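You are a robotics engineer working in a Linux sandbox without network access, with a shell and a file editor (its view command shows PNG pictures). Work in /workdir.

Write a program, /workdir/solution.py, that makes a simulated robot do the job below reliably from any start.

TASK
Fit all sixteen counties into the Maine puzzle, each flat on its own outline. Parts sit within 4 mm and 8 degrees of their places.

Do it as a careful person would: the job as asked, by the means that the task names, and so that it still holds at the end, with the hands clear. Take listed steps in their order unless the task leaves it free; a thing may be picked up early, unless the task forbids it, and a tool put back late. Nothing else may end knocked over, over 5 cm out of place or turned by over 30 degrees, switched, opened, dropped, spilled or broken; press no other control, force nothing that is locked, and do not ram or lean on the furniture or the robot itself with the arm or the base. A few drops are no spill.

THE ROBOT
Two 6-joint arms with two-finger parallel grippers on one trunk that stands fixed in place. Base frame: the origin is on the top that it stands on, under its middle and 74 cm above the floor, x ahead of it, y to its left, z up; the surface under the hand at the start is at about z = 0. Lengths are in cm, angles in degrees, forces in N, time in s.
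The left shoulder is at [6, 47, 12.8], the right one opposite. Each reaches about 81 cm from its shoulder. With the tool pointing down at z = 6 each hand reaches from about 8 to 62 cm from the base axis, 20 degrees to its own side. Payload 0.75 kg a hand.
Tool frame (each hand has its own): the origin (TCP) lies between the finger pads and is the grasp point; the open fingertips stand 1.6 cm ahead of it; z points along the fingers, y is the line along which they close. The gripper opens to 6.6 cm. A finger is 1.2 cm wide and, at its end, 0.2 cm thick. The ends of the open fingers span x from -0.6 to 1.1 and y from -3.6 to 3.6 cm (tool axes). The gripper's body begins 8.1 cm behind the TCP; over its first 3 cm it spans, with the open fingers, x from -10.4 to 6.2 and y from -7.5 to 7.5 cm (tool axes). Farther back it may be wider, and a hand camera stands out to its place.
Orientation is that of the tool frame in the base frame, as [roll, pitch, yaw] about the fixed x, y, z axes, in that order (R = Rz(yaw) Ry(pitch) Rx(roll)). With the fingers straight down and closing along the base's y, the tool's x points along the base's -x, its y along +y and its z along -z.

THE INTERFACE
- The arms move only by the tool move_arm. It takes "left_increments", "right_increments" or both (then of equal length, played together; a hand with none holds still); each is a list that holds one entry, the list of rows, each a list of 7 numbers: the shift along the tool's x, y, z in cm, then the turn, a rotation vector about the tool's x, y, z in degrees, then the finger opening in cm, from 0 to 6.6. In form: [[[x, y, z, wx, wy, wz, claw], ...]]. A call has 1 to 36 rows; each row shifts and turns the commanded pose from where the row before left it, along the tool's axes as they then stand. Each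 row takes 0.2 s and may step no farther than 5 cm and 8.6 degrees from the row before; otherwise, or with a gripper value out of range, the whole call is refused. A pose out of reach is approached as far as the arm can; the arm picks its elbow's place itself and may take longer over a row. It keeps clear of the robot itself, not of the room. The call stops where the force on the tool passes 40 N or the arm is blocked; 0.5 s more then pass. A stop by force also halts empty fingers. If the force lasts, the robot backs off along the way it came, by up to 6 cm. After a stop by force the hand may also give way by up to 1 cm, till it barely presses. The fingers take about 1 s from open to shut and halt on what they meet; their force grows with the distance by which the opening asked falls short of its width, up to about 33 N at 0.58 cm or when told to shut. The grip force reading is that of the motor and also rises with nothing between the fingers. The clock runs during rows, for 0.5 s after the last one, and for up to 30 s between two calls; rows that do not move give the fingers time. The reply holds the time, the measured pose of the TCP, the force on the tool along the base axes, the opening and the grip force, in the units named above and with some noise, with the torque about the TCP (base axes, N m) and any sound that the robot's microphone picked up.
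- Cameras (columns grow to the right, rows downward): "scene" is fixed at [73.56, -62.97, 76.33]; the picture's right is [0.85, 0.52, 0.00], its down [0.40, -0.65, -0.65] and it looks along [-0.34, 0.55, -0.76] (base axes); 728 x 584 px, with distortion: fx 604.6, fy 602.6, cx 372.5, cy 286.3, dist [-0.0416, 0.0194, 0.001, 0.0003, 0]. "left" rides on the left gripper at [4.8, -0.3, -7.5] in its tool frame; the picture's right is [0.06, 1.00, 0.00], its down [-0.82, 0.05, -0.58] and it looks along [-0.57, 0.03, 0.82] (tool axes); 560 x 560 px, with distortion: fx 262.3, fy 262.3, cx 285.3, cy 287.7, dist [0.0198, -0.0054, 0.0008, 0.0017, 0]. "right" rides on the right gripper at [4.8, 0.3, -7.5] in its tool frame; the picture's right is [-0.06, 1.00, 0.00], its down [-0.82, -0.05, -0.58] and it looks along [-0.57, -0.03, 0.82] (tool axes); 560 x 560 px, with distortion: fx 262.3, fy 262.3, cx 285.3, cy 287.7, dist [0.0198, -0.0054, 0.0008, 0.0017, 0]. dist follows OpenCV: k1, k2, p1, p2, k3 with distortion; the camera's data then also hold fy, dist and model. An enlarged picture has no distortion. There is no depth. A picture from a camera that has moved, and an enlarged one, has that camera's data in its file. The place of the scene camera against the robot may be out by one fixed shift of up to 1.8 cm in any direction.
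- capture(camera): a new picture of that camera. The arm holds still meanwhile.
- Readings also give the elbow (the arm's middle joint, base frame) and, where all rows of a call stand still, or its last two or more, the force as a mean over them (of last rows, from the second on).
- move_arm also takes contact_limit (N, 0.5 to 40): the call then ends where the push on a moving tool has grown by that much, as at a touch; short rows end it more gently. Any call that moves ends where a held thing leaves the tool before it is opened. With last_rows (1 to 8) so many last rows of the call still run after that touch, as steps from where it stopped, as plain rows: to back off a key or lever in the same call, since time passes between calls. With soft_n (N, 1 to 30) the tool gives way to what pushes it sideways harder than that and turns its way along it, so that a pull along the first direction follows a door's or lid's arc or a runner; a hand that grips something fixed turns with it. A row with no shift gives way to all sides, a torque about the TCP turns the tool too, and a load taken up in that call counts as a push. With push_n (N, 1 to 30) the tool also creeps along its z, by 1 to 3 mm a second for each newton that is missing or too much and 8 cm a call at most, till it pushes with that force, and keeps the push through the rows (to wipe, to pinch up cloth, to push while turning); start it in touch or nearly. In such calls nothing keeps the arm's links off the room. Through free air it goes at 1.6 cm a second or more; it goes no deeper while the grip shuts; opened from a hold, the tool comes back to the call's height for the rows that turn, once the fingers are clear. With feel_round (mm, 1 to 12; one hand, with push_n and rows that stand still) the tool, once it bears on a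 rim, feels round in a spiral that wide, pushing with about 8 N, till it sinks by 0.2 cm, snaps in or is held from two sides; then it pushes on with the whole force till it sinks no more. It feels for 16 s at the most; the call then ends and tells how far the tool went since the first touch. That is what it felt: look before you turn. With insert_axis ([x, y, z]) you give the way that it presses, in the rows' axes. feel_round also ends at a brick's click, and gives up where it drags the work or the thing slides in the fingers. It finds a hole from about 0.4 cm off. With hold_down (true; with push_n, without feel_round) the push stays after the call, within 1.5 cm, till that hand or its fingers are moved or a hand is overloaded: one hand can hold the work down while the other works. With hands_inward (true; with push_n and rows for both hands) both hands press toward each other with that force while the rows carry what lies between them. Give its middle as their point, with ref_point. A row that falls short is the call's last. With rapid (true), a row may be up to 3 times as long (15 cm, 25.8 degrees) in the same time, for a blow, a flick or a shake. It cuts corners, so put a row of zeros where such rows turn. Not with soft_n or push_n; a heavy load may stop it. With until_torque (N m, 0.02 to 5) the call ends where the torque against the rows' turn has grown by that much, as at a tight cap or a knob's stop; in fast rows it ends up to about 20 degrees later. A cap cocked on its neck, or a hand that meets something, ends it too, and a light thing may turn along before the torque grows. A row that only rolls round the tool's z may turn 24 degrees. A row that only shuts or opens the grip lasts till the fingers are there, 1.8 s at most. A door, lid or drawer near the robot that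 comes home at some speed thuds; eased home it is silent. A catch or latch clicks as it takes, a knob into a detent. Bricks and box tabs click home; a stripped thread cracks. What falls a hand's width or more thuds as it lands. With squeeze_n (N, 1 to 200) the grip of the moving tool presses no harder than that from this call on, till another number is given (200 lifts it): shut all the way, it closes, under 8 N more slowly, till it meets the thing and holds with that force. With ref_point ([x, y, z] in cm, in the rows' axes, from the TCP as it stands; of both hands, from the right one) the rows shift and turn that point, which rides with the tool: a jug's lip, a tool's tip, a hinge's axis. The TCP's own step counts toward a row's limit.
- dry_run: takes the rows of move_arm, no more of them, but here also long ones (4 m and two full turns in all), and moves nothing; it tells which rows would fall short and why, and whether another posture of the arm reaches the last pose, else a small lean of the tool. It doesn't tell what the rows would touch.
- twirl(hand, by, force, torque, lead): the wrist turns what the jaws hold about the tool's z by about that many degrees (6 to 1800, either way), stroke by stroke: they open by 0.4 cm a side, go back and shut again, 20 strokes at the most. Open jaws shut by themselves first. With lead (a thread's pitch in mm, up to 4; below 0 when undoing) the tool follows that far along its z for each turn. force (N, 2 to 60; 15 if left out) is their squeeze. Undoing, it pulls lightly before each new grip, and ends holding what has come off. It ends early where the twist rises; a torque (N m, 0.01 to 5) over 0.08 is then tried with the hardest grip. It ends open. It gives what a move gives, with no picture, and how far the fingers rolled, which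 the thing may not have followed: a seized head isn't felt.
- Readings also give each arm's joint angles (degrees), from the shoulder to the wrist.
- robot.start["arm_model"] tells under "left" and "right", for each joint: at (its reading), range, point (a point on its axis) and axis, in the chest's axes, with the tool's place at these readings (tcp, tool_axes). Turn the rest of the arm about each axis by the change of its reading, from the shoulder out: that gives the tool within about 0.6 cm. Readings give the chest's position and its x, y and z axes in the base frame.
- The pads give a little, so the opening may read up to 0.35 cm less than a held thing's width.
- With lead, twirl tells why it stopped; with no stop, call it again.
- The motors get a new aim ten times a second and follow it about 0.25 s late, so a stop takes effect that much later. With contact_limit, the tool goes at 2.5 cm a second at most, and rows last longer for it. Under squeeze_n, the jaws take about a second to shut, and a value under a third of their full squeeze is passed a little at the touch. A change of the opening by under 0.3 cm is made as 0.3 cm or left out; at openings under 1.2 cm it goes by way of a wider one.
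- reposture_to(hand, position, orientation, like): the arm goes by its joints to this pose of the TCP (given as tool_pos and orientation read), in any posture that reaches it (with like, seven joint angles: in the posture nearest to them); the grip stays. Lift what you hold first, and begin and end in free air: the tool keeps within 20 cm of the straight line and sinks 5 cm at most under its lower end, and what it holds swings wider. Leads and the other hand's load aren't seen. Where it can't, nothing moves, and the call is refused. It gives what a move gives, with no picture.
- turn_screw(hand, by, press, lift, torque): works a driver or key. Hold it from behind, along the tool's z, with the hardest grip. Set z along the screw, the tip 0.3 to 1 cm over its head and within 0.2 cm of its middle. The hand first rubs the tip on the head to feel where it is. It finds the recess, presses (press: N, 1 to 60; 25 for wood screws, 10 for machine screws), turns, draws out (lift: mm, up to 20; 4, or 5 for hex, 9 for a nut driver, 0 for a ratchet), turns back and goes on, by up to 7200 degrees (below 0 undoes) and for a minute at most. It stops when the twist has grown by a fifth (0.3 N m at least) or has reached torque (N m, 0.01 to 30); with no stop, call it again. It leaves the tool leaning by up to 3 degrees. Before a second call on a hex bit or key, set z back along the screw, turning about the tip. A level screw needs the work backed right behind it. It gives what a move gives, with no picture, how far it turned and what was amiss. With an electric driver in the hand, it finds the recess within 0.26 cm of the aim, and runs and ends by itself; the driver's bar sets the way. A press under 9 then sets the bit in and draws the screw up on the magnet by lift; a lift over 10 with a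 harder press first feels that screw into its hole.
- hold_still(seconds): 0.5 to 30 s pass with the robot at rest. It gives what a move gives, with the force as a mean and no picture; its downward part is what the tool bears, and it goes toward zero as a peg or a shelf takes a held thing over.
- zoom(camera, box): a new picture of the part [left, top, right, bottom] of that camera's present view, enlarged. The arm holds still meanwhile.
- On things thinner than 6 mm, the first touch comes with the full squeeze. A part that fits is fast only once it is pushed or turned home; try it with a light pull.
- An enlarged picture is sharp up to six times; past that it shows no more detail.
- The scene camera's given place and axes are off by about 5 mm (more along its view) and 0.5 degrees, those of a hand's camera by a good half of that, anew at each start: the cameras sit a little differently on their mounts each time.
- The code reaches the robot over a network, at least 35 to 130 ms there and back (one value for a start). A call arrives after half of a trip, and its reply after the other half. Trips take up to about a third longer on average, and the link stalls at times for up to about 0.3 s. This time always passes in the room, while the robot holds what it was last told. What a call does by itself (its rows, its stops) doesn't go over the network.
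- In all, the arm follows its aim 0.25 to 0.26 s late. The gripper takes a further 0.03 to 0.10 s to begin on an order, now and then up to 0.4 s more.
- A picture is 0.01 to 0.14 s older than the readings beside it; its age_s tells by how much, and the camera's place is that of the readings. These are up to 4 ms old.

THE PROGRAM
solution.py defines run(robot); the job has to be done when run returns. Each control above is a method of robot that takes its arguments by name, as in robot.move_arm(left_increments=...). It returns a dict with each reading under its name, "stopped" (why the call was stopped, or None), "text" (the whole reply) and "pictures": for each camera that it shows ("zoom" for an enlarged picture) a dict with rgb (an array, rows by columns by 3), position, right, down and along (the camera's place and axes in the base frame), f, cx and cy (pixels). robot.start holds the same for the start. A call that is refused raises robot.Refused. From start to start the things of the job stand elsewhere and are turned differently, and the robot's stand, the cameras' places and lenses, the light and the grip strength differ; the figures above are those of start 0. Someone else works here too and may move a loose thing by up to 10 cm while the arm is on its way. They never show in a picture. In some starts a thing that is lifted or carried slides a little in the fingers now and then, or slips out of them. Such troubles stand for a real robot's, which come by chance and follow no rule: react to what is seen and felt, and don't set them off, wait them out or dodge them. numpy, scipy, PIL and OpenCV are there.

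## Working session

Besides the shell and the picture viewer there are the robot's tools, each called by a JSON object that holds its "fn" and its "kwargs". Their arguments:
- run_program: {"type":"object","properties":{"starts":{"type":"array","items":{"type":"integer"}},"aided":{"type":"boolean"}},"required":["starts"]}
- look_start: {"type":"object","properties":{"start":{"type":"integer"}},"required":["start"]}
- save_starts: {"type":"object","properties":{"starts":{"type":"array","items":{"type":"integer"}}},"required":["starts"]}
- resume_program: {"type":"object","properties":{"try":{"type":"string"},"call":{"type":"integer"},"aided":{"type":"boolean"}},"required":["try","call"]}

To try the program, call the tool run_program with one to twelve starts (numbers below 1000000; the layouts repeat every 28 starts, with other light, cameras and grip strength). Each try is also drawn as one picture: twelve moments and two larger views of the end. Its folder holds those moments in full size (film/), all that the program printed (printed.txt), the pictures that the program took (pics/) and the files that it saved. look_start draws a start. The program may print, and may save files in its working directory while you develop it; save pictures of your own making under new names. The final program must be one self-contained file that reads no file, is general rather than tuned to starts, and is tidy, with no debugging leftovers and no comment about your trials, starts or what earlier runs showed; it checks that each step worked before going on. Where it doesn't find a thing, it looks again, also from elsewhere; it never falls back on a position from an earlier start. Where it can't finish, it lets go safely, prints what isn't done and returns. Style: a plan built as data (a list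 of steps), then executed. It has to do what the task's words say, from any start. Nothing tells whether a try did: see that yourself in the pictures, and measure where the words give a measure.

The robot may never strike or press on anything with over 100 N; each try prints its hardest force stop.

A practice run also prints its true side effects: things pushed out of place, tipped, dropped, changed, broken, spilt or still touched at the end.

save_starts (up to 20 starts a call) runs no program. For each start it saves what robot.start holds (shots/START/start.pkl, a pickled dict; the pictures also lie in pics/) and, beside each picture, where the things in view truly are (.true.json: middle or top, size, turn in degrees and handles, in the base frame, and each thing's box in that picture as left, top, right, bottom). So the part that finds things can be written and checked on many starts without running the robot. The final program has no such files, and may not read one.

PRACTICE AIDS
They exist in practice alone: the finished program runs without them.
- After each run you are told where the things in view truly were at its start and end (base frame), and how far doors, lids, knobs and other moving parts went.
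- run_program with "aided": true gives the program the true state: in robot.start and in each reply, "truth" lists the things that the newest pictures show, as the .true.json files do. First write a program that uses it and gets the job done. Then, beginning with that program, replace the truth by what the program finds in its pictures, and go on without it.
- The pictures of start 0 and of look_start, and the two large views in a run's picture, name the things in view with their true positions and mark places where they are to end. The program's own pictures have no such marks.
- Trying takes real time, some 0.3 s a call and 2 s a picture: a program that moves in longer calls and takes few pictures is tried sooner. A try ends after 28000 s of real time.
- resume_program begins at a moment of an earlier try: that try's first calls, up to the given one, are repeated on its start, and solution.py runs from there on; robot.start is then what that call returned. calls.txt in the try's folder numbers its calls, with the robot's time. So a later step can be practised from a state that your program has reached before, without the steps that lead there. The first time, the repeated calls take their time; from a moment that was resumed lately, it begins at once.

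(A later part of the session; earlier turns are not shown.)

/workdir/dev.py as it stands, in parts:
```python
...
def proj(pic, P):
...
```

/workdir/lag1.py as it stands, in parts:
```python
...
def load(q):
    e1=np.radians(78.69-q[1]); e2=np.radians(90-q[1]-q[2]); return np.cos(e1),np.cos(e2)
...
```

View /workdir/view/a.png

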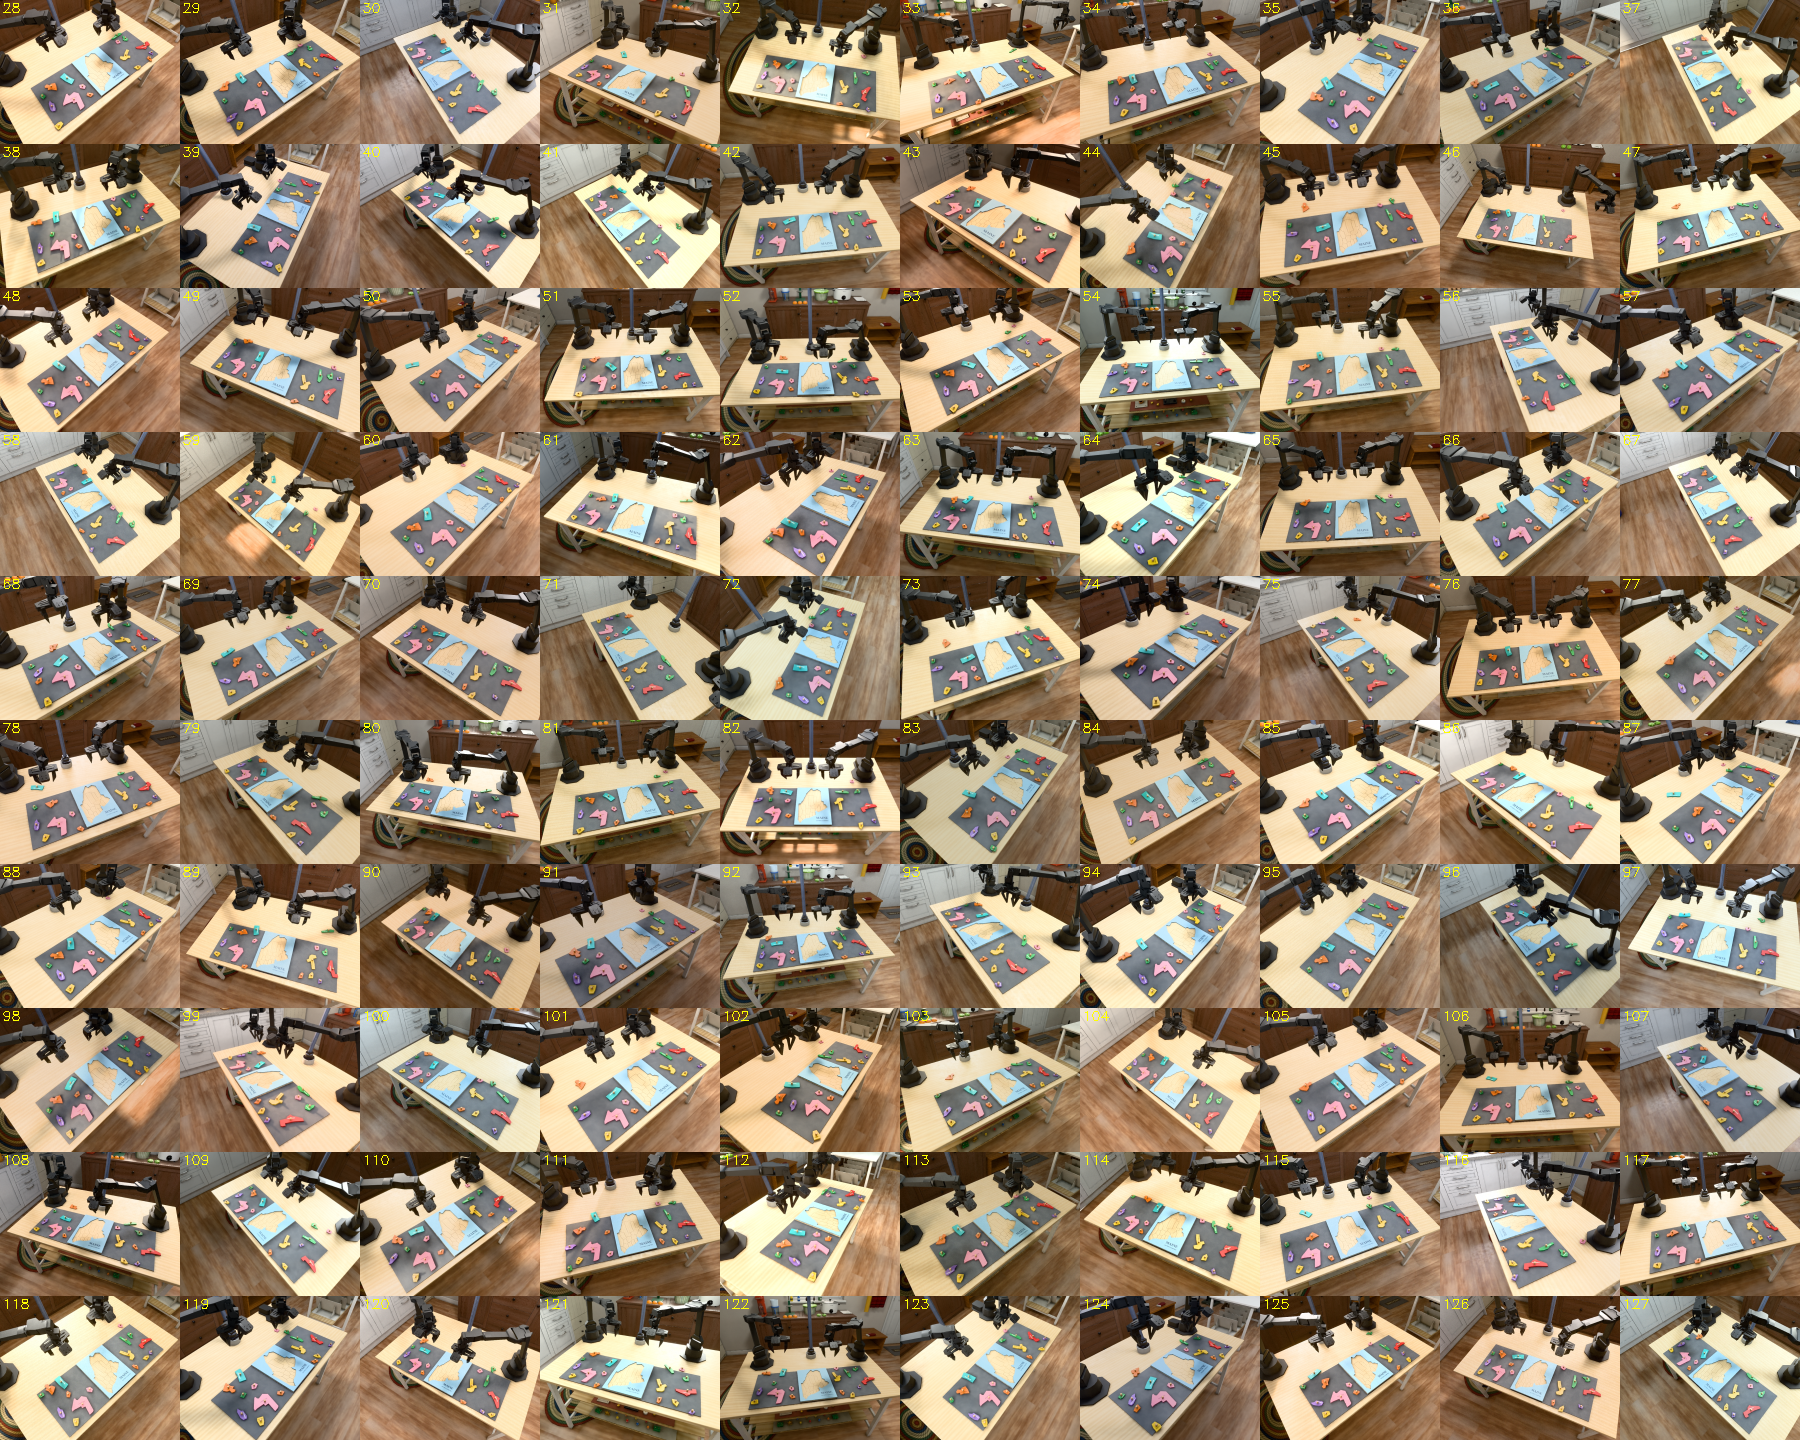

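```bash
mkdir -p /workdir/src && cd /workdir && cat > src/p1_model.py <<'EOF'
"""Fits the sixteen counties into the Maine puzzle.

All poses are 4x4 matrices in the puzzle's coordinates: the origin lies on the table under the middle of the
frame, x points to the map's east, y to its north, z up. Lengths are in cm, angles in degrees.
"""
import itertools

import cv2
import numpy as np
from scipy.ndimage import gaussian_filter1d
from scipy.optimize import least_squares
from scipy.spatial.transform import Rotation

# ---------------------------------------------------------------------------------------------- geometry

UP = np.array([0.0, 0.0, 1.0])


def rot(axis, degrees):
    c, s = np.cos(np.radians(degrees)), np.sin(np.radians(degrees))
    return np.array({"x": [[1, 0, 0], [0, c, -s], [0, s, c]],
                     "y": [[c, 0, s], [0, 1, 0], [-s, 0, c]],
                     "z": [[c, -s, 0], [s, c, 0], [0, 0, 1]]}[axis], float)


def from_rotvec(vector):
    return cv2.Rodrigues(np.radians(np.asarray(vector, float)))[0]


def to_rotvec(matrix):
    return Rotation.from_matrix(matrix[:3, :3]).as_rotvec(degrees=True)


def pose(rotation=np.eye(3), position=(0, 0, 0)):
    result = np.eye(4)
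    result[:3, :3], result[:3, 3] = rotation, position
    return result


def flat_pose(x, y, z, yaw):
    return pose(rot("z", yaw), (x, y, z))


def inverse(T):
    return pose(T[:3, :3].T, -T[:3, :3].T @ T[:3, 3])


def apply(T, points):
    return np.asarray(points, float) @ T[:3, :3].T + T[:3, 3]


def shifted(T, shift):
    return pose(T[:3, :3], T[:3, 3] + shift)


def lifted(T, height):
    return shifted(T, height * UP)


def stepped(T, step):
    """T turned by step[:3] and shifted by step[3:], both in its own axes."""
    return T @ pose(from_rotvec(step[:3]), step[3:])


def step_between(A, B):
    change = inverse(A) @ B
    return np.r_[to_rotvec(change), change[:3, 3]]


def yaw_of(T):
    return np.degrees(np.arctan2(T[1, 0] - T[0, 1], T[0, 0] + T[1, 1]))


def tilt_of(T):
    return np.degrees(np.arccos(np.clip(T[2, 2], -1, 1)))


def wrapped(angle):
    return (angle + 180) % 360 - 180


def unit(vectors):
    return vectors / (np.linalg.norm(vectors, axis=-1, keepdims=True) + 1e-12)


def at_height(points, z):
    return np.c_[points, np.full(len(points), z, float)]


def outward_normals(polygon):
    along = unit(np.roll(polygon, -1, 0) - polygon)
    return np.c_[along[:, 1], -along[:, 0]]


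def grown(polygon, margin):
    after = outward_normals(polygon)
    before = np.roll(after, 1, 0)
    return polygon + margin * (after + before) / (1 + (after * before).sum(1))[:, None]


def area_and_centroid(polygon):
    following = np.roll(polygon, -1, 0)
    cross = polygon[:, 0] * following[:, 1] - polygon[:, 1] * following[:, 0]
    return cross.sum() / 2, ((polygon + following) * cross[:, None]).sum(0) / (3 * cross.sum())


def counterclockwise(polygon):
    return polygon if area_and_centroid(polygon)[0] > 0 else polygon[::-1]


def signed_distance(polygon, points):
    """Distance of each point from the polygon's outline, negative inside."""
    side = np.roll(polygon, -1, 0) - polygon
    offset = points[..., None, :2] - polygon
    share = np.clip((offset * side).sum(-1) / (side ** 2).sum(-1), 0, 1)
    distance = np.linalg.norm(offset - share[..., None] * side, axis=-1).min(-1)
    straddles = (offset[..., 1] < 0) != (offset[..., 1] < side[:, 1])
    to_the_left = offset[..., 0] < offset[..., 1] * side[:, 0] / (side[:, 1] + 1e-12)
    return np.where((straddles & to_the_left).sum(-1) % 2 == 1, -distance, distance)


def sample_segments(starts, ends, spacing, margin):
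    """Points along the segments, and the direction of the segment at each."""
    points, directions = [], []
    for start, end in zip(starts, ends):
        length = np.linalg.norm(end - start)
        count = max(1, int(round((length - 2 * margin) / spacing)))
        places = margin + (np.arange(count) + 0.5) / count * (length - 2 * margin)
        points.append(start + places[:, None] * unit(end - start))
        directions.append(np.tile(unit(end - start), (count, 1)))
    return np.vstack(points), np.vstack(directions)


def sample_outline(polygon, spacing, margin):
    return sample_segments(polygon, np.roll(polygon, -1, 0), spacing, margin)


# -------------------------------------------------------------------------------------------- the puzzle

MAT_TOP, FLOOR, FRAME_TOP = 0.6, 1.35, 1.9
MAT_HALF = np.array([44.0, 16.75])
THICKNESS, KNOB_TOP, KNOB_RADIUS = 0.7, 2.6, 0.5

# Corners of the map: the first 31 run round the state, the others lie where counties meet.
CORNERS = 0.095 * np.array([
    [-13, -4, -3, 5, 39, 65, 66, 84, 83, 98, 111, 85, 61, 39, 21, 17, 20, -1, -26, -51, -71, -91, -108, -108,
     -111, -95, -87, -76, -69, -57, -54, -39, 7, 7, 30, 31, 55, 61, 45, 35, 17, -13, -16, 11, 5, -31, -39, -19,
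     -53, -61, -73, -89, -78, -57, -49, -28, -21, -6, -81, -55, -91, 57],
    [161, 159, 147, 140, 153, 132, 33, 25, 3, -4, -27, -49, -61, -73, -57, -69, -95, -107, -119, -123, -135,
     -161, -135, -104, 4, 5, 25, 37, 61, 89, 105, 93, 93, 79, 79, 19, 25, 5, -1, -29, -39, -33, -11, -3, 35,
     -13, 39, -39, -39, -1, 4, -35, -53, -53, -85, -85, -67, -71, -85, -97, -109, -21]]).T
COUNTIES = {
    "Aroostook": ("pink", [30, 0, 1, 2, 3, 4, 5, 6, 36, 35, 34, 33, 32, 31, 29]),
    "Piscataquis": ("teal", [31, 32, 33, 44, 43, 42, 45, 46]),
    "Somerset": ("red", [29, 31, 46, 45, 42, 41, 47, 48, 49, 50, 26, 27, 28]),
    "Penobscot": ("yellow", [33, 34, 35, 36, 37, 38, 39, 40, 41, 42, 43, 44]),
    "Washington": ("orange", [36, 6, 7, 8, 9, 10, 11, 12, 61, 38, 37]),
    "Hancock": ("green", [38, 61, 12, 13, 14, 40, 39]),
    "Waldo": ("pink", [41, 40, 14, 15, 57, 56, 47]),
    "Knox": ("purple", [57, 15, 16, 17]),
    "Lincoln": ("orange", [56, 57, 17, 18, 55]),
    "Sagadahoc": ("green", [54, 55, 18, 19, 59]),
    "Kennebec": ("yellow", [48, 47, 56, 55, 54, 53]),
    "Androscoggin": ("orange", [52, 53, 54, 59, 58]),
    "Cumberland": ("pink", [58, 59, 19, 20, 60]),
    "York": ("yellow", [23, 60, 20, 21, 22]),
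    "Oxford": ("green", [24, 25, 51, 52, 58, 60, 23]),
    "Franklin": ("purple", [25, 26, 50, 49, 48, 53, 52, 51]),
}
RIM = grown(counterclockwise(CORNERS[:31]), 0.06)
FRAME = np.array([[-12.5, -16.5], [12.5, -16.5], [12.5, 16.5], [-12.5, 16.5]])
BORDERS = np.array(sorted({tuple(sorted(pair)) for _, ring in COUNTIES.values()
                           for pair in zip(ring, ring[1:] + ring[:1]) if max(pair) > 30}))


class Piece:
    """A county. Its own origin lies on its underside, below the knob."""

    def __init__(self, name):
        self.name = name
        self.colour, ring = COUNTIES[name]
        outline = grown(counterclockwise(CORNERS[ring]), -0.04)
        self.area, knob = area_and_centroid(outline)
        self.outline = outline - knob
        self.radius = np.linalg.norm(self.outline, axis=1).max()
        self.home = flat_pose(*knob, FLOOR, 0)
        self.pose = None
        self.seated = False

    def footprint(self, T=None):
        return apply(self.pose if T is None else T, at_height(self.outline, 0))[:, :2]
EOF
cat > t3.py <<'EOF'
exec(open('src/p1_model.py').read())
import pickle,json
from dev import proj
np.set_printoptions(suppress=True,precision=2,linewidth=200)
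P={n.lower():Piece(n) for n in COUNTIES}
def tp(t):
    p=P[t['name'].split()[0]]; mid=(p.outline.max(0)+p.outline.min(0))/2
    R=rot('z',t['yaw']); return p,pose(R,np.array(t['centre'][:2]+[t['foot_top_z'][0]])-R@np.r_[mid,0])
out=[]
for s in range(128):
    st=pickle.load(open(f'shots/{s}/start.pkl','rb'))
    for cam in ('scene','left','right'):
        pic=st['pictures'][cam]; T=json.load(open(f'shots/{s}/pics/000_{cam}.true.json'))['things']
        if cam!='scene': continue
        rec={}; offs=[]
        for t in T:
            if 'piece' not in t['name'] or t['tilt']>1: continue
            p,X=tp(t); mn,mx=p.outline.min(0),p.outline.max(0)
            box=np.array([[x,y,z] for x in (mn[0],mx[0]) for y in (mn[1],mx[1]) for z in (0,2.6)])
            uv=proj(pic,apply(X,np.vstack([at_height(p.outline,0),at_height(p.outline,.7),[[0,0,2.6]]])))
            b=np.array(t['box'],float); d=(b[:2]+b[2:])/2-(uv.min(0)+uv.max(0))/2; offs.append(d)
            pts=sample_outline(p.outline,.3,.3); q=pts[0]-.4*np.c_[pts[1][:,1],-pts[1][:,0]]
            uv=np.round(proj(pic,apply(X,at_height(q,.7)))+d).astype(int); uv=np.clip(uv,0,[727,583])
            rec[p.name]=np.median(pic['rgb'][uv[:,1],uv[:,0]],0)
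        f=T[0]; assert 'frame' in f['name']; F=flat_pose(*f['centre'][:2],0,f['yaw']); d=np.median(offs,0)
        g=np.array([[x,y] for x in np.arange(-40,41,1.) for y in np.arange(-15,15.1,1.)])
        for n,m,z in(('mat',np.abs(g[:,0])>15,.6),('blue',(np.abs(g[:,0])<11.6)&(signed_distance(RIM,g)>1),1.9),('floor',signed_distance(RIM,g)<-1.5,1.35)):
            uv=np.clip(np.round(proj(pic,apply(F,at_height(g[m],z)))+d).astype(int),0,[727,583]); rec[n]=np.median(pic['rgb'][uv[:,1],uv[:,0]],0)
        out.append(rec)
pickle.dump(out,open('cols.pkl','wb'))
mat=np.array([r['mat'] for r in out]); ref=np.median(mat/mat[:,1:2],0); print('mat',ref,np.percentile(mat[:,1],[0,5,50,95,100]), np.percentile(mat/mat[:,1:2],[0,2,50,98,100],axis=0).T)
for wb in (0,1):
  print('wb',wb)
  for n in ['mat','blue','floor']+['pink','red','orange','yellow','green','teal','purple']:
    c=np.array([r[k]*((ref/r['mat']*r['mat'][1]) if wb else 1) for r in out for k in r if k==n or k in COUNTIES and COUNTIES[k][0]==n],np.float32)
    hsv=cv2.cvtColor(c[None]/255,cv2.COLOR_RGB2HSV)[0]; h=np.where(hsv[:,0]>300,hsv[:,0]-360,hsv[:,0])
    q=[1,5,50,95,99]; print(n,np.median(c,0),'h',np.percentile(h,q).round(),'s',np.percentile(hsv[:,1],q),'v',np.percentile(hsv[:,2],q))
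EOF
python t3.py
```

```text
mat [0.98 1.   1.01] [ 89.  102.4 124.  143.  150. ] [[0.87 0.89 0.98 1.09 1.52]
 [1.   1.   1.   1.   1.  ]
 [0.78 0.93 1.01 1.09 1.11]]
wb 0
mat [123.  124.  126.5] h [-60. -26. 189. 220. 237.] s [0.01 0.01 0.05 0.16 0.2 ] v [0.39 0.43 0.5  0.57 0.62]
blue [182. 224. 246.] h [180. 183. 198. 205. 207.] s [0.11 0.18 0.26 0.32 0.37] v [0.81 0.85 0.96 1.   1.  ]
floor [247.   222.   179.75] h [31. 33. 39. 52. 60.] s [0.13 0.2  0.27 0.34 0.39] v [0.83 0.87 0.97 1.   1.  ]
pink [246. 175. 191.] h [-35. -27. -13.  -2.   4.] s [0.18 0.21 0.28 0.35 0.4 ] v [0.76 0.83 0.96 1.   1.  ]
red [238.5  93.5  88. ] h [-2. -0.  2.  4.  5.] s [0.44 0.47 0.63 0.74 0.77] v [0.74 0.82 0.94 1.   1.  ]
orange [244. 151.  95.] h [17. 19. 23. 27. 28.] s [0.44 0.47 0.6  0.78 0.84] v [0.78 0.82 0.96 1.   1.  ]
yellow [248.   212.   111.25] h [38. 40. 45. 52. 57.] s [0.35 0.38 0.54 0.73 0.85] v [0.8  0.85 0.97 1.   1.  ]
green [ 93.  179.5 113. ] h [ 95. 116. 134. 143. 144.] s [0.25 0.34 0.49 0.61 0.68] v [0.43 0.49 0.7  0.9  0.97]
teal [ 97.5 215.  213. ] h [168. 170. 178. 184. 186.] s [0.3  0.4  0.54 0.64 0.65] v [0.54 0.69 0.85 0.97 1.  ]
purple [177.  142.5 211.5] h [-40. 255. 268. 285. 291.] s [0.22 0.25 0.33 0.39 0.43] v [0.57 0.65 0.83 0.98 0.99]
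wb 1
mat [120.94 124.   125.08] h [196. 196. 196. 196. 196.] s [0.03 0.03 0.03 0.03 0.03] v [0.37 0.41 0.49 0.57 0.58]
blue [181.44 224.   243.35] h [172. 184. 199. 201. 203.] s [0.14 0.2  0.26 0.3  0.31] v [0.79 0.84 0.95 1.03 1.07]
floor [245.19 222.   179.9 ] h [35. 35. 38. 52. 58.] s [0.15 0.2  0.27 0.32 0.33] v [0.79 0.87 0.96 1.03 1.08]
pink [243.22 175.   190.22] h [-24. -21. -13.  -8.  -3.] s [0.15 0.22 0.29 0.34 0.37] v [0.69 0.82 0.95 1.03 1.08]
red [237.95  93.5   87.31] h [0. 1. 2. 3. 4.] s [0.44 0.47 0.63 0.72 0.76] v [0.73 0.81 0.93 1.02 1.04]
orange [242.36 151.    96.11] h [18. 20. 23. 27. 28.] s [0.41 0.46 0.61 0.77 0.83] v [0.67 0.82 0.95 1.02 1.07]
yellow [245.08 212.   111.05] h [41. 42. 45. 53. 58.] s [0.31 0.38 0.54 0.72 0.85] v [0.73 0.85 0.96 1.03 1.07]
green [ 92.19 179.5  113.47] h [111. 123. 134. 138. 141.] s [0.25 0.33 0.49 0.61 0.68] v [0.43 0.49 0.7  0.9  0.97]
teal [ 96.65 215.   210.06] h [174. 175. 178. 180. 182.] s [0.31 0.41 0.55 0.63 0.66] v [0.54 0.69 0.84 0.97 0.99]
purple [176.46 142.5  211.19] h [262. 263. 268. 279. 287.] s [0.2  0.25 0.33 0.38 0.41] v [0.55 0.63 0.83 0.98 1.02]
```

```bash
cd /workdir && cat > src/p2_vision.py <<'EOF'


# ------------------------------------------------------------------------------------------------ vision

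# Lowest hue, highest hue and least saturation of each paint.
PAINTS = {"pink": (-42, 1, 0.13), "red": (-7, 11, 0.40), "orange": (12, 33, 0.42), "yellow": (38, 66, 0.38),
          "green": (95, 158, 0.20), "teal": (163, 188, 0.28), "purple": (245, 300, 0.15), "blue": (175, 225, 0.10)}


def ramp(value, width):
    return np.clip(value / width + 0.5, 0, 1)


def paint_likeness(rgb, colour, least_saturation=0.0):
    """How surely each pixel shows that paint, in light or in shade, from 0 to 1."""
    low, high, pale = PAINTS[colour]
    hsv = cv2.cvtColor(np.float32(rgb).reshape(-1, 1, 3), cv2.COLOR_RGB2HSV).reshape(np.shape(rgb))
    hue_margin = (high - low) / 2 - np.abs(wrapped(hsv[..., 0] - (high + low) / 2))
    return (ramp(hue_margin, 4) * ramp(hsv[..., 1] - max(pale, least_saturation), 0.06)
            * ramp(hsv[..., 2] - (90 if colour == "blue" else 25), 20))


def shade_likeness(rgb, shade):
    """How much each pixel is like that one colour; brightness counts less than tint."""
    ratio = np.log((rgb + 20) / (shade + 20))
    brightness = ratio.mean(-1)
    tint = np.linalg.norm(ratio - brightness[..., None], axis=-1)
    return 1 / (1 + (brightness / 0.25) ** 2 + (tint / 0.12) ** 2)


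class View:
    """An undistorted picture and the pose of its camera (x right, y down, z along the view)."""

    def __init__(self, picture, camera_pose, gains):
        self.image = np.float32(picture["rgb"]) * np.float32(gains)
        self.focal, self.centre = picture["f"], np.array([picture["cx"], picture["cy"]])
        self.pose = camera_pose
        self.size = np.array(self.image.shape[1::-1])
        self.hidden = np.zeros(self.image.shape[:2], np.uint8)

    @property
    def eye(self):
        return self.pose[:3, 3]

    def project(self, points):
        local = (points - self.eye) @ self.pose[:3, :3]
        return self.focal * local[..., :2] / np.maximum(local[..., 2:], 0.5) + self.centre

    def scale(self, point):
        """Pixels to a centimetre at that point."""
        return self.focal / max((point - self.eye) @ self.pose[:3, 2], 5.0)

    def colours(self, pixels):
        return cv2.remap(self.image, np.float32(pixels), None, cv2.INTER_LINEAR, borderMode=cv2.BORDER_REPLICATE)

    def shows(self, pixels):
        return cv2.remap(self.hidden, np.float32(pixels), None, cv2.INTER_NEAREST, borderValue=1) == 0

    def typical_colour(self, points, colour=None):
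        """The median colour at the points in view; with a colour, at those that show this paint."""
        pixels = self.project(points)[None]
        found = self.colours(pixels)[self.shows(pixels)]
        if colour and len(found):
            found = found[paint_likeness(found, colour) > 0.5]
        return np.median(found, 0) if len(found) >= 5 else None

    def hide(self, solids):
        """Marks what these convex solids cover."""
        for corners in solids:
            corners = corners[(corners - self.eye) @ self.pose[:3, 2] > 0.5]
            if len(corners) > 2:
                hull = cv2.convexHull(np.int32(np.round(self.project(corners))))
                cv2.fillConvexPoly(self.hidden, hull, 1)


def grid_points(low, high, pitch, z):
    x, y = np.meshgrid(np.arange(low[0], high[0], pitch), np.arange(low[1], high[1], pitch))
    return np.dstack([x, y, np.full_like(x, z, float)])


def knob_solid(T, margin=0.08):
    ring = np.array([rot("z", angle)[:2, 0] for angle in range(0, 360, 45)]) * (KNOB_RADIUS + margin)
    return apply(T, np.vstack([at_height(ring, THICKNESS), at_height(ring, KNOB_TOP + margin)]))


def match_edges(view, T, points, directions, reach, likeness):
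    """Seeks each edge point of the thing at T within reach of where the picture should show it.

    The thing lies to the left of the directions, and likeness tells its colour from what is beside it; without
    a likeness the edge is a printed line. Returns the points that were found, their pixels and the edge's
    normals there, and how many points were in view.
    """
    world = apply(T, points)
    pixels = view.project(world)
    if len(points) == 0 or not view.shows(pixels[None]).any():
        return np.zeros((0, 3)), np.zeros((0, 2)), np.zeros((0, 2)), 0
    seen = view.shows(pixels[None])[0]
    points, directions, world, pixels = points[seen], directions[seen], world[seen], pixels[seen]
    along = unit(view.project(world + 0.01 * directions @ T[:3, :3].T) - pixels)
    normals = np.c_[-along[:, 1], along[:, 0]]
    span = max(2.5, reach * view.scale(np.median(world, 0)))
    pitch = max(0.5, span / 14)
    count = int(span / pitch) + 7
    offsets = np.arange(-count, count + 1) * pitch
    scan = pixels[:, None] + offsets[:, None] * normals[:, None]
    profile = np.mean([view.colours(scan + side * along[:, None]) for side in (-1.5, 0, 1.5)], 0)
    inner, outer = np.roll(profile, 5, 1), np.roll(profile, -5, 1)
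    if likeness:
        sharpness = np.linalg.norm(gaussian_filter1d(profile, 1.5, axis=1, order=1), axis=2)
        inside = likeness(inner)
        contrast = np.clip(inside - likeness(outer), 0, 1) * (inside > 0.35)
        score = np.minimum(sharpness / 6, 1 + sharpness / 60) * contrast
    else:
        brightness = profile[..., :2].mean(2)
        sharpness = gaussian_filter1d(brightness, 2.0, axis=1, order=2) / (brightness.max(1, keepdims=True) + 10)
        on_wood = np.minimum(inner[..., 0] - inner[..., 2], outer[..., 0] - outer[..., 2]) > 8
        score = sharpness * 60 * on_wood
    peak = (sharpness >= np.roll(sharpness, 1, 1)) & (sharpness > np.roll(sharpness, -1, 1))
    open_view = view.shows(scan)
    open_view &= np.roll(open_view, 4, 1) & np.roll(open_view, -4, 1)
    score = score * (peak & open_view & (np.abs(offsets) <= span)) / (1 + 0.5 * (offsets / span) ** 2)
    best = np.clip(score.argmax(1), 1, len(offsets) - 2)
    row = np.arange(len(best))
    before, at, after = (sharpness[row, best + k] for k in (-1, 0, 1))
    offset = offsets[best] + 0.5 * pitch * np.clip((before - after) / (before - 2 * at + after - 1e-9), -1, 1)
    found = score[row, best] > 0.15
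    return points[found], (pixels + offset[:, None] * normals)[found], normals[found], int(open_view[:, count].sum())


class Fit:
    """Moves a pose until the edges of a thing lie on those in the pictures.

    The spread (three angles, three lengths) tells how far the pose may stray from the guess, about and along the
    axes of the pivot, which is given in the thing's own coordinates. share is the part of the edges in view that
    were met, count their number.
    """

    def __init__(self, edges, views, guess, spread, reaches, pivot=np.eye(4)):
        start = moving = guess @ pivot
        back = inverse(pivot)
        prior = np.diag(1 / np.square(spread))
        for reach in reaches:
            matches = [(view, *found) for view in views for found in edges(view, moving @ back, reach)]
            tolerance = max(0.015, reach / 5)
            for _ in range(3):
                slopes, misses, pixel = self.linearise(matches, moving, back)
                spreads = np.maximum(tolerance, 0.4 * pixel)
                weights = 0.2 / (spreads ** 2 + misses ** 2)
                self.information = slopes.T @ (slopes * weights[:, None])
                pull = slopes.T @ (weights * misses) + prior @ step_between(start, moving)
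                moving = stepped(moving, -np.linalg.solve(self.information + prior, pull))
        self.pose = moving @ back
        self.count = int((np.abs(misses) < np.maximum(0.045, 1.2 * pixel)).sum())
        self.share = self.count / max(1, sum(match[-1] for match in matches))
        self.doubt = np.sqrt(np.diag(np.linalg.inv(self.information + prior)))

    @staticmethod
    def linearise(matches, moving, back):
        """Each edge point's miss in cm, its slopes against a step of the pose, and the size of a pixel there."""
        slopes, misses, pixel = [np.zeros((0, 6))], [np.zeros(0)], [np.zeros(0)]
        for view, points, pixels, normals, _ in matches:
            points = apply(back, points)
            relative = inverse(view.pose) @ moving
            seen = apply(relative, points)
            depth = np.maximum(seen[:, 2], 0.5)
            ray = seen[:, :2] / depth[:, None]
            gradient = np.c_[normals, -(normals * ray).sum(1)] @ relative[:3, :3]
            slopes.append(np.c_[np.radians(np.cross(points, gradient)), gradient])
            misses.append(((ray - (pixels - view.centre) / view.focal) * normals).sum(1) * depth)
            pixel.append(depth / view.focal)
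        return np.vstack(slopes), np.concatenate(misses), np.concatenate(pixel)


def raised(samples, z):
    return at_height(samples[0], z), at_height(samples[1], 0)


FRAME_EDGES = [np.vstack(pair) for pair in zip(raised(sample_outline(RIM[::-1], 0.3, 0.15), FRAME_TOP),
                                               raised(sample_outline(FRAME, 0.6, 0.3), FRAME_TOP))]
PRINTED_LINES = raised(sample_segments(CORNERS[BORDERS[:, 0]], CORNERS[BORDERS[:, 1]], 0.3, 0.15), FLOOR)
BOARD = grid_points(-MAT_HALF + 2, MAT_HALF - 2, 1.0, 0).reshape(-1, 3)
BLUE_SPOTS = BOARD[(signed_distance(FRAME, BOARD) < -0.7) & (signed_distance(RIM, BOARD) > 0.7)] + FRAME_TOP * UP
MAT_SPOTS = BOARD[signed_distance(FRAME, BOARD) > 3] + MAT_TOP * UP


def frame_edges(view, T, reach):
    shade = view.typical_colour(apply(T, BLUE_SPOTS), "blue")
    if shade is None:
        return []
    if reach > 0.2:
        return [match_edges(view, T, *FRAME_EDGES, reach, lambda rgb: paint_likeness(rgb, "blue"))]
    return [match_edges(view, T, *FRAME_EDGES, reach, lambda rgb: shade_likeness(rgb, shade)),
            match_edges(view, T, *PRINTED_LINES, reach, None)]


def locate_camera(view, spread, reaches):
    """Corrects the view's pose by the frame that it shows."""
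    fit = Fit(frame_edges, [view], np.eye(4), spread, reaches, pivot=view.pose)
    fit.pose = inverse(fit.pose) @ view.pose
    return fit


def spot_frame(view, low, high):
    """The frame's rough pose within that rectangle, by its pattern of blue and wood on grey, and a score."""
    pitch, half = 0.5, 23
    pixels = view.project(grid_points(np.subtract(low, half), np.add(high, half), pitch, FRAME_TOP))
    level = np.log(view.colours(pixels) + 20)
    features = np.dstack([level[..., 2] - level[..., 0], 0.5 * level[..., 1]])
    cells = grid_points((-half, -half), (half + 0.1, half + 0.1), pitch, 0)
    pattern = np.zeros(cells.shape[:2] + (2,), np.float32)
    pattern[signed_distance(FRAME, cells) < 0] = 0.25, 0.25
    pattern[signed_distance(RIM, cells) < 0] = -0.3, 0.25
    counted = np.float32((np.abs(cells[..., 0]) < 16) & (np.abs(cells[..., 1]) < 16.5))
    best = -1.0, None
    for yaw in range(0, 360, 3):
        turn = cv2.getRotationMatrix2D((half / pitch, half / pitch), -yaw, 1)
        template, mask = (cv2.warpAffine(layer, turn, counted.shape, flags=cv2.INTER_NEAREST)
                          for layer in (pattern, counted))
        scores = np.nan_to_num(cv2.matchTemplate(features, template, cv2.TM_CCOEFF_NORMED, mask=mask), posinf=0)
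        _, score, _, place = cv2.minMaxLoc(scores)
        if score > best[0]:
            best = score, flat_pose(*(np.add(low, pitch * np.array(place))), 0, yaw)
    return best[1], best[0]


def piece_edges(piece, neighbours=()):
    """The edge finder for a piece; the frame and the neighbours may hide the lower edge of its sides."""
    samples = sample_outline(piece.outline, 0.12, 0.1)
    (tops, directions), (bottoms, _) = raised(samples, THICKNESS), raised(samples, 0)
    outward = np.cross(directions, UP)
    inner = np.vstack([tops - depth * outward for depth in (0.2, 0.5)])

    def edges(view, T, reach):
        shade = view.typical_colour(apply(T, inner), piece.colour)
        if shade is None:
            return []
        sight = unit(apply(inverse(T), view.eye) - bottoms)
        rise = sight / np.maximum(sight[:, 2:], 0.2)
        paths = bottoms + 0.003 * outward + np.array([0.1, 0.35, 0.7, 1.0])[:, None, None] * THICKNESS * rise
        covered = ((sight * outward).sum(1) < 0.02) | (signed_distance(piece.outline, paths) < 0).any(0)
        paths = apply(T, paths)
        covered |= ((paths[..., 2] < FRAME_TOP - 0.1) & (signed_distance(FRAME, paths) < 0)
                    & (signed_distance(RIM, paths) > -0.1)).any(0)
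        for other in neighbours:
            local = apply(inverse(other.pose), paths)
            covered |= ((local[..., 2] < THICKNESS) & (signed_distance(other.outline, local) < 0.1)).any(0)
        hidden = view.hidden.copy()
        view.hide([knob_solid(T, 0.08 + reach / 3)])
        least = 0.75 * (1 - shade.min() / shade.max())

        def painted(rgb):
            return paint_likeness(rgb, piece.colour, least)

        found = [match_edges(view, T, bottoms[~covered], directions[~covered], reach, painted)]
        if reach > 0.15:
            found.append(match_edges(view, T, tops[covered], directions[covered], reach, painted))
        else:
            found.append(match_edges(view, T, tops, directions, reach, lambda rgb: shade_likeness(rgb, shade)))
        view.hidden = hidden
        return found

    return edges


def spot_piece(view, piece, low, high, pitch, count):
    """The likeliest poses of the piece in that rectangle, by the shape of the patches of its colour."""
    cells = grid_points(low, high, pitch, MAT_TOP + THICKNESS)
    pixels = view.project(cells)
    shown = view.shows(pixels)
    painted = paint_likeness(view.colours(pixels), piece.colour) * shown
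    evidence = np.float32((2 * painted - 1) * shown)
    patches = cv2.morphologyEx(np.uint8(painted > 0.5), cv2.MORPH_OPEN, np.ones((2, 2)))
    _, _, boxes, middles = cv2.connectedComponentsWithStats(patches)
    half = int((piece.radius + 1.5) / pitch)
    found = []
    for (left, top, width, height, area), middle in zip(boxes[1:], middles[1:]):
        if area * pitch ** 2 < 0.25 * piece.area:
            continue
        sight = view.eye - cells[int(middle[1]), int(middle[0])]
        slant = sight[:2] / max(sight[2], 1.0)
        window = np.pad(evidence, half)[top:top + height + 2 * half, left:left + width + 2 * half]
        for yaw in range(0, 360, 5):
            outline = piece.outline @ rot("z", yaw)[:2, :2].T
            body = np.zeros((2 * half + 1, 2 * half + 1), np.uint8)
            for depth in np.linspace(0, THICKNESS, 4):
                cv2.fillPoly(body, [np.int32(16 * ((outline + depth * slant) / pitch + half))], 1, shift=4)
            ring = cv2.dilate(body, np.ones((3, 3)), iterations=max(2, int(0.3 / pitch))) - body
            band = body - cv2.erode(body, np.ones((3, 3)), iterations=max(2, int(0.4 / pitch)))
            template = np.float32(0.5 * (body / body.sum() + band / band.sum()) - ring / ring.sum())
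            knob_end = np.int32(half - slant * (KNOB_TOP - THICKNESS) / pitch)
            cv2.line(template, (half, half), tuple(map(int, knob_end)), 0, max(1, int(2 * KNOB_RADIUS / pitch)))
            scores = cv2.matchTemplate(window, template, cv2.TM_CCORR) / np.abs(template).sum()
            _, score, _, (column, row) = cv2.minMaxLoc(scores)
            found.append((score, flat_pose(*cells[top + row, left + column, :2], MAT_TOP, yaw)))
    distinct = []
    for score, T in sorted(found, key=lambda item: -item[0]):
        if score > 0.3 and len(distinct) < count and all(
                np.linalg.norm(T[:2, 3] - other[:2, 3]) > 2 or abs(wrapped(yaw_of(T) - yaw_of(other))) > 25
                for other in distinct):
            distinct.append(T)
    return distinct


def recognise(view, piece, around):
    """The best fit of the piece to a patch near that point, or None."""
    margin = piece.radius + 2.5
    fits = [Fit(piece_edges(piece), [view], guess, (5, 5, 10, 1, 1, 0.3), (0.5, 0.3, 0.2, 0.12, 0.08))
            for guess in spot_piece(view, piece, around[:2] - margin, around[:2] + margin, 0.1, 4)]
    return max(fits, key=lambda fit: fit.share * (fit.count > 25), default=None)
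EOF
cat > lib.py <<'EOF'
import pickle,json,time,glob,os
for _f in sorted(glob.glob('/workdir/src/p[0-9]_*.py')): exec(compile(open(_f).read(),_f,'exec'))
np.set_printoptions(suppress=True,precision=3,linewidth=220)
def picpose(p):
    R=np.array([p['right'],p['down'],p['along']]).T; u,_,v=np.linalg.svd(R); return pose(u@v,p['position'])
def truth_frame(T):
    f=T['puzzle frame']; return flat_pose(*f['centre'][:2],0,f['yaw'])
def truth_piece(T,p):
    t=T[p.name.lower()+' piece']; mid=(p.outline.max(0)+p.outline.min(0))/2
    R=rot('z',t['yaw']); return inverse(truth_frame(T))@pose(R,np.array(t['centre'][:2]+[t['foot_top_z'][0]])-R@np.r_[mid,0])
def draw_piece(im,v,p,T,col=(255,255,255),k=1):
    for z in (0,THICKNESS):
        cv2.polylines(im,[np.int32(16*(k*(v.project(apply(T,at_height(p.outline,z)))+.5)-.5))],True,col,1,cv2.LINE_AA,4)
    cv2.polylines(im,[cv2.convexHull(np.int32(16*(k*(v.project(knob_solid(T,0))+.5)-.5)))],True,col,1,cv2.LINE_AA,4)
def bgr(v): return np.ascontiguousarray(np.uint8(np.clip(v.image,0,255))[...,::-1])
def sheet(ims,n,path='/workdir/view/a.png',w=400):
    ims=[cv2.resize(i,(w,w*ims[0].shape[0]//ims[0].shape[1]),interpolation=cv2.INTER_AREA) for i in ims]; ims+=[ims[0]*0]*(-len(ims)%n)
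    cv2.imwrite(path,np.vstack([np.hstack(ims[i:i+n]) for i in range(0,len(ims),n)]))
EOF
cat > t4.py <<'EOF'
from lib import *
allv=[]
for s in (0,14,20,9):
    log,T=pickle.load(open(f'runs/005_start{s}/log.pkl','rb')); D=dict(log)
    v=View(D['scene'],picpose(D['scene']),(1,1,1)); t=time.time(); F,sc=spot_frame(v,(20,-25),(65,25)); print(s,sc,F[:2,3],yaw_of(F),T['puzzle frame']['centre'],time.time()-t)
    v=View(D['frameall'],inverse(F)@picpose(D['frameall']),(1,1,1)); fit=locate_camera(v,(2,2,2,2,2,2),(1.5,.8,.4,.2,.12,.1)); print(fit.count,fit.share,fit.doubt); v.pose=fit.pose
    tiles=[View(p,v.pose,(1,1,1)) for n,p in log if n=='frame']
    f2=Fit(frame_edges,tiles,np.eye(4),(2,2,2,2,2,2),(.15,.1,.07),pivot=v.pose); print(f2.count,f2.share,f2.doubt,step_between(np.eye(4),f2.pose)); cam=inverse(f2.pose)@v.pose
    for n in COUNTIES:
        if n.lower()+' piece' not in D: continue
        p=Piece(n); v=View(D[n.lower()+' piece'],cam,(1,1,1)); X=truth_piece(T,p); t=time.time()
        fit=recognise(v,p,X[:3,3])
        if fit is None: print(n,'none'); continue
        print(f'{n:13s} {fit.count:4d} {fit.share:.2f}',step_between(X,fit.pose).round(2),T[n.lower()+' piece']['tilt'],round(time.time()-t,1))
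        allv.append((s,n,D[n.lower()+' piece'],cam,fit.pose,X,T[n.lower()+' piece']))
pickle.dump(allv,open('allv.pkl','wb'))
EOF
python t4.py
```

```text
0 0.9325845837593079 [44.  3.] 90.0 [43.4, 2.9, 1.3] 1.1925575733184814
807 0.9962962962962963 [0.048 0.05  0.023 0.092 0.086 0.049]
2328 0.9957228400342173 [0.018 0.019 0.009 0.035 0.032 0.019] [ 0.004 -0.001  0.001  0.01  -0.019 -0.023]
Aroostook      467 0.95 [-0.22  0.19 -0.05 -0.01 -0.14  0.17] 0 0.2
Piscataquis    306 0.96 [-0.29  0.38 -0.21 -0.16 -0.05  0.08] 0 0.2
Somerset       307 0.94 [-0.03  0.45 -0.19  0.06  0.2   0.23] 0 0.3
Penobscot      371 0.95 [ 0.01  0.03  0.08 -0.12 -0.01  0.16] 0 0.3
Washington     226 0.84 [-0.18  0.38  0.27 -0.18 -0.02  0.1 ] 0 0.2
Hancock        166 0.89 [ 0.41 -0.17  1.38 -0.15  0.14  0.12] 0 0.3
Waldo          130 1.00 [0.21 0.29 0.2  0.09 0.24 0.2 ] 0 0.1
Lincoln        139 0.98 [-0.09  0.12  0.33  0.02 -0.19  0.12] 0 0.1
Sagadahoc      121 1.00 [-0.54  0.75  0.05 -0.08 -0.14 -0.02] 0 0.1
Kennebec       114 0.69 [-0.34  0.92  0.06 -0.15  0.05  0.06] 0 0.2
Androscoggin   128 0.94 [-0.35  0.8  -0.16  0.02 -0.1   0.01] 0 0.1
Cumberland     130 1.01 [-0.22  0.59 -0.02 -0.1  -0.08  0.12] 0 0.2
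York           135 0.98 [-0.33 -1.12  0.43 -0.01 -0.06  0.13] 0 0.2
Oxford         262 0.93 [-0.23  1.52  0.4   0.05  0.2   0.2 ] 0 0.3
Franklin       201 1.00 [-0.98  0.75 -0.11 -0.03 -0.17  0.09] 0 0.2
14 0.9399428963661194 [51.  6.] 90.0 [49.5, 7.0, 1.3] 1.2867648601531982
810 1.0 [0.074 0.094 0.026 0.184 0.144 0.053]
3112 0.9993577392421323 [0.023 0.028 0.008 0.055 0.044 0.017] [ 0.025 -0.014 -0.011  0.027  0.022 -0.002]
Aroostook      475 1.00 [ 0.13 -0.08 -0.13 -0.09 -0.02  0.05] 0 0.3
Piscataquis    309 0.96 [-0.04 -0.34 -0.36 -0.03 -0.01  0.08] 0 0.2
Somerset       367 0.98 [ 1.57 -3.25  0.15 -0.03 -0.   -0.28] 0 0.3
Penobscot      359 0.94 [ 0.1  -0.32 -0.23 -0.01  0.01 -0.01] 0 0.2
Washington     259 1.00 [0.11 0.02 0.22 0.01 0.01 0.08] 0 0.2
Hancock        157 0.87 [ 1.94  4.2   0.78 -0.02  0.02  0.08] 0 0.2
Waldo          115 0.88 [ 0.16 -0.13  0.18 -0.01 -0.03 -0.04] 0 0.1
Lincoln        123 1.00 [-0.58  0.69 -0.38  0.02  0.   -0.04] 0 0.1
Sagadahoc       97 0.82 [-1.23  0.18  0.68 -0.04 -0.01  0.07] 0 0.1
Kennebec       143 0.93 [ 0.17  0.27 -0.28 -0.05  0.06  0.03] 0 0.2
Androscoggin   108 1.00 [-0.23  0.13  0.02  0.06  0.02  0.04] 0 0.1
Cumberland     138 0.98 [ 0.13 -0.12 -0.12 -0.11  0.04 -0.04] 0 0.1
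York           136 0.97 [ 2.47  1.7  -0.67 -0.01  0.01 -0.06] 0 0.2
Oxford         243 0.89 [ 0.13 -2.55 -0.19 -0.02 -0.06  0.02] 0 0.3
Franklin       195 0.99 [ 0.24  0.28 -0.1  -0.13 -0.08 -0.  ] 0 0.2
20 0.9112759232521057 [50.5 -4. ] 90.0 [49.8, -3.7, 1.3] 1.2845344543457031
809 0.9987654320987654 [0.062 0.07  0.038 0.134 0.114 0.031]
2150 0.9981429897864438 [0.025 0.028 0.016 0.053 0.046 0.013] [ 0.027 -0.017  0.012  0.013 -0.002 -0.019]
Aroostook      552 1.00 [ 0.03  0.05 -0.02 -0.14  0.06  0.05] 0 0.3
Piscataquis    306 0.97 [-0.06 -0.65 -0.1   0.03  0.04  0.04] 0 0.2
Somerset       316 0.93 [ 0.33  0.59  0.04  0.03  0.05 -0.41] 0 0.3
Penobscot      375 0.99 [-0.    0.19 -0.19 -0.08 -0.06 -0.03] 0 0.2
Washington     240 0.89 [ 0.15 -0.02  0.24  0.03  0.17  0.01] 0 0.2
Hancock        173 0.97 [-0.5   0.92 -0.68  0.06 -0.01 -0.13] 0 0.3
Waldo          143 0.99 [-0.9  -0.02 -0.   -0.12  0.06 -0.17] 0 0.1
Lincoln        103 0.83 [-0.89  2.29 -0.27 -0.07  0.06 -0.09] 0 0.1
Sagadahoc      117 1.00 [-0.56 -0.58  0.43  0.01  0.17  0.08] 0 0.1
Kennebec       148 0.94 [ 0.42  0.    0.01  0.11 -0.14  0.04] 0 0.1
Androscoggin   135 1.00 [-0.28 -1.66 -0.54 -0.02 -0.03  0.1 ] 0 0.1
Cumberland     156 1.00 [-0.19 -0.88 -0.18  0.   -0.02  0.17] 0 0.1
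York           133 0.90 [ 0.68  1.55  0.21 -0.14  0.02 -0.03] 0 0.1
Oxford         276 0.98 [ 0.6   1.83 -0.13  0.13  0.25 -0.57] 0 0.4
Franklin       202 0.96 [-0.11 -0.11  0.21 -0.01  0.17 -0.01] 0 0.2
9 0.9351682662963867 [48.5  6.5] 90.0 [48.5, 7.3, 1.3] 1.2395827770233154
807 0.9962962962962963 [0.069 0.063 0.034 0.118 0.128 0.041]
2339 0.9915218312844426 [0.025 0.023 0.012 0.043 0.046 0.015] [-0.01  -0.018  0.001  0.027 -0.01   0.003]
Aroostook      551 1.00 [-0.01  0.04 -0.03  0.06 -0.18  0.05] 0 0.3
Piscataquis    327 1.00 [0.07 0.31 0.75 0.04 0.28 0.17] 0 0.3
Somerset       363 1.00 [-0.3   1.37 -0.06  0.25 -0.02  0.06] 0 0.3
Penobscot      375 0.98 [0.01 0.19 0.82 0.09 0.11 0.01] 0 0.2
Washington     277 0.98 [-0.27 -0.04  0.71  0.21 -0.29  0.09] 0 0.2
Hancock        177 0.99 [-0.58  0.19  0.35 -0.06  0.48 -0.24] 0 0.2
Waldo           63 0.54 [-14.44  -1.19  -1.29  -0.23   0.07   0.41] 0 0.1
Lincoln        131 0.92 [ 1.45 -0.1   0.76 -0.09 -0.18 -0.04] 0 0.1
Sagadahoc      118 1.00 [-0.46 -0.28  0.37 -0.1  -0.36  0.18] 0 0.1
Kennebec       121 0.94 [-0.67 -0.37  0.78  0.47 -0.26  0.38] 0 0.1
Androscoggin    95 0.85 [-0.97 -2.35  0.94  0.29 -0.12  0.24] 0 0.1
Cumberland     126 1.00 [-0.26 -0.22 -0.05  0.02 -0.2   0.13] 0 0.1
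York           132 0.80 [-0.75  0.85  0.84  0.14  0.28 -0.07] 0 0.1
Oxford         272 0.98 [ 0.2   0.91  0.27  0.05  0.35 -0.14] 0 0.2
Franklin       211 1.00 [-0.36 -0.11  0.41  0.22 -0.34  0.22] 0 0.2
```

```bash
cd /workdir && cat > t5.py <<'EOF'
from lib import *
import lib
A=pickle.load(open('allv.pkl','rb'))
ims=[]
for s,n,pic,cam,X,Xt,t in A:
    if s!=14 and not (s==0 and n in('Kennebec','Washington')) and not (s==9 and n=='Waldo'): continue
    p=Piece(n); v=View(pic,cam,(1,1,1)); k=2
    im=cv2.resize(bgr(v),None,fx=k,fy=k,interpolation=cv2.INTER_CUBIC); draw_piece(im,v,p,X,k=k)
    c=np.int32(k*v.project(X[:3,3]+[0,0,1])); ims.append(cv2.getRectSubPix(im,(320,320),(float(c[0]),float(c[1]))))
sheet(ims,6,w=320)
# thickness / inset
for th in (.6,.65,.7,.75,.8):
  for ins in (.02,.04,.06,.08):
    lib.THICKNESS=th; out=[]
    for s,n,pic,cam,X,Xt,t in A[::2]:
        p=Piece(n); p.outline=grown(p.outline,.04-ins); v=View(pic,cam,(1,1,1))
        e=piece_edges(p); f=Fit(e,[v],X,(3,3,3,.2,.2,.03),(.12,.08))
        _,m,_=Fit.linearise([(v,*x) for x in e(v,f.pose,.08)],f.pose,np.eye(4)); out.append(np.median(np.abs(m)))
    print(th,ins,np.mean(out).round(4),end=' | ')
  print()
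EOF
python t5.py
```

```text
0.6 0.02 0.0106 | 0.6 0.04 0.012 | 0.6 0.06 0.0152 | 0.6 0.08 0.0166 | 
0.65 0.02 0.01 | 0.65 0.04 0.0092 | 0.65 0.06 0.0134 | 0.65 0.08 0.0156 | 
0.7 0.02 0.0099 | 0.7 0.04 0.0054 | 0.7 0.06 0.0102 | 0.7 0.08 0.0135 | 
0.75 0.02 0.0116 | 0.75 0.04 0.0059 | 0.75 0.06 0.006 | 0.75 0.08 0.0108 | 
0.8 0.02 0.0138 | 0.8 0.04 0.0098 | 0.8 0.06 0.0072 | 0.8 0.08 0.0105 | 
```

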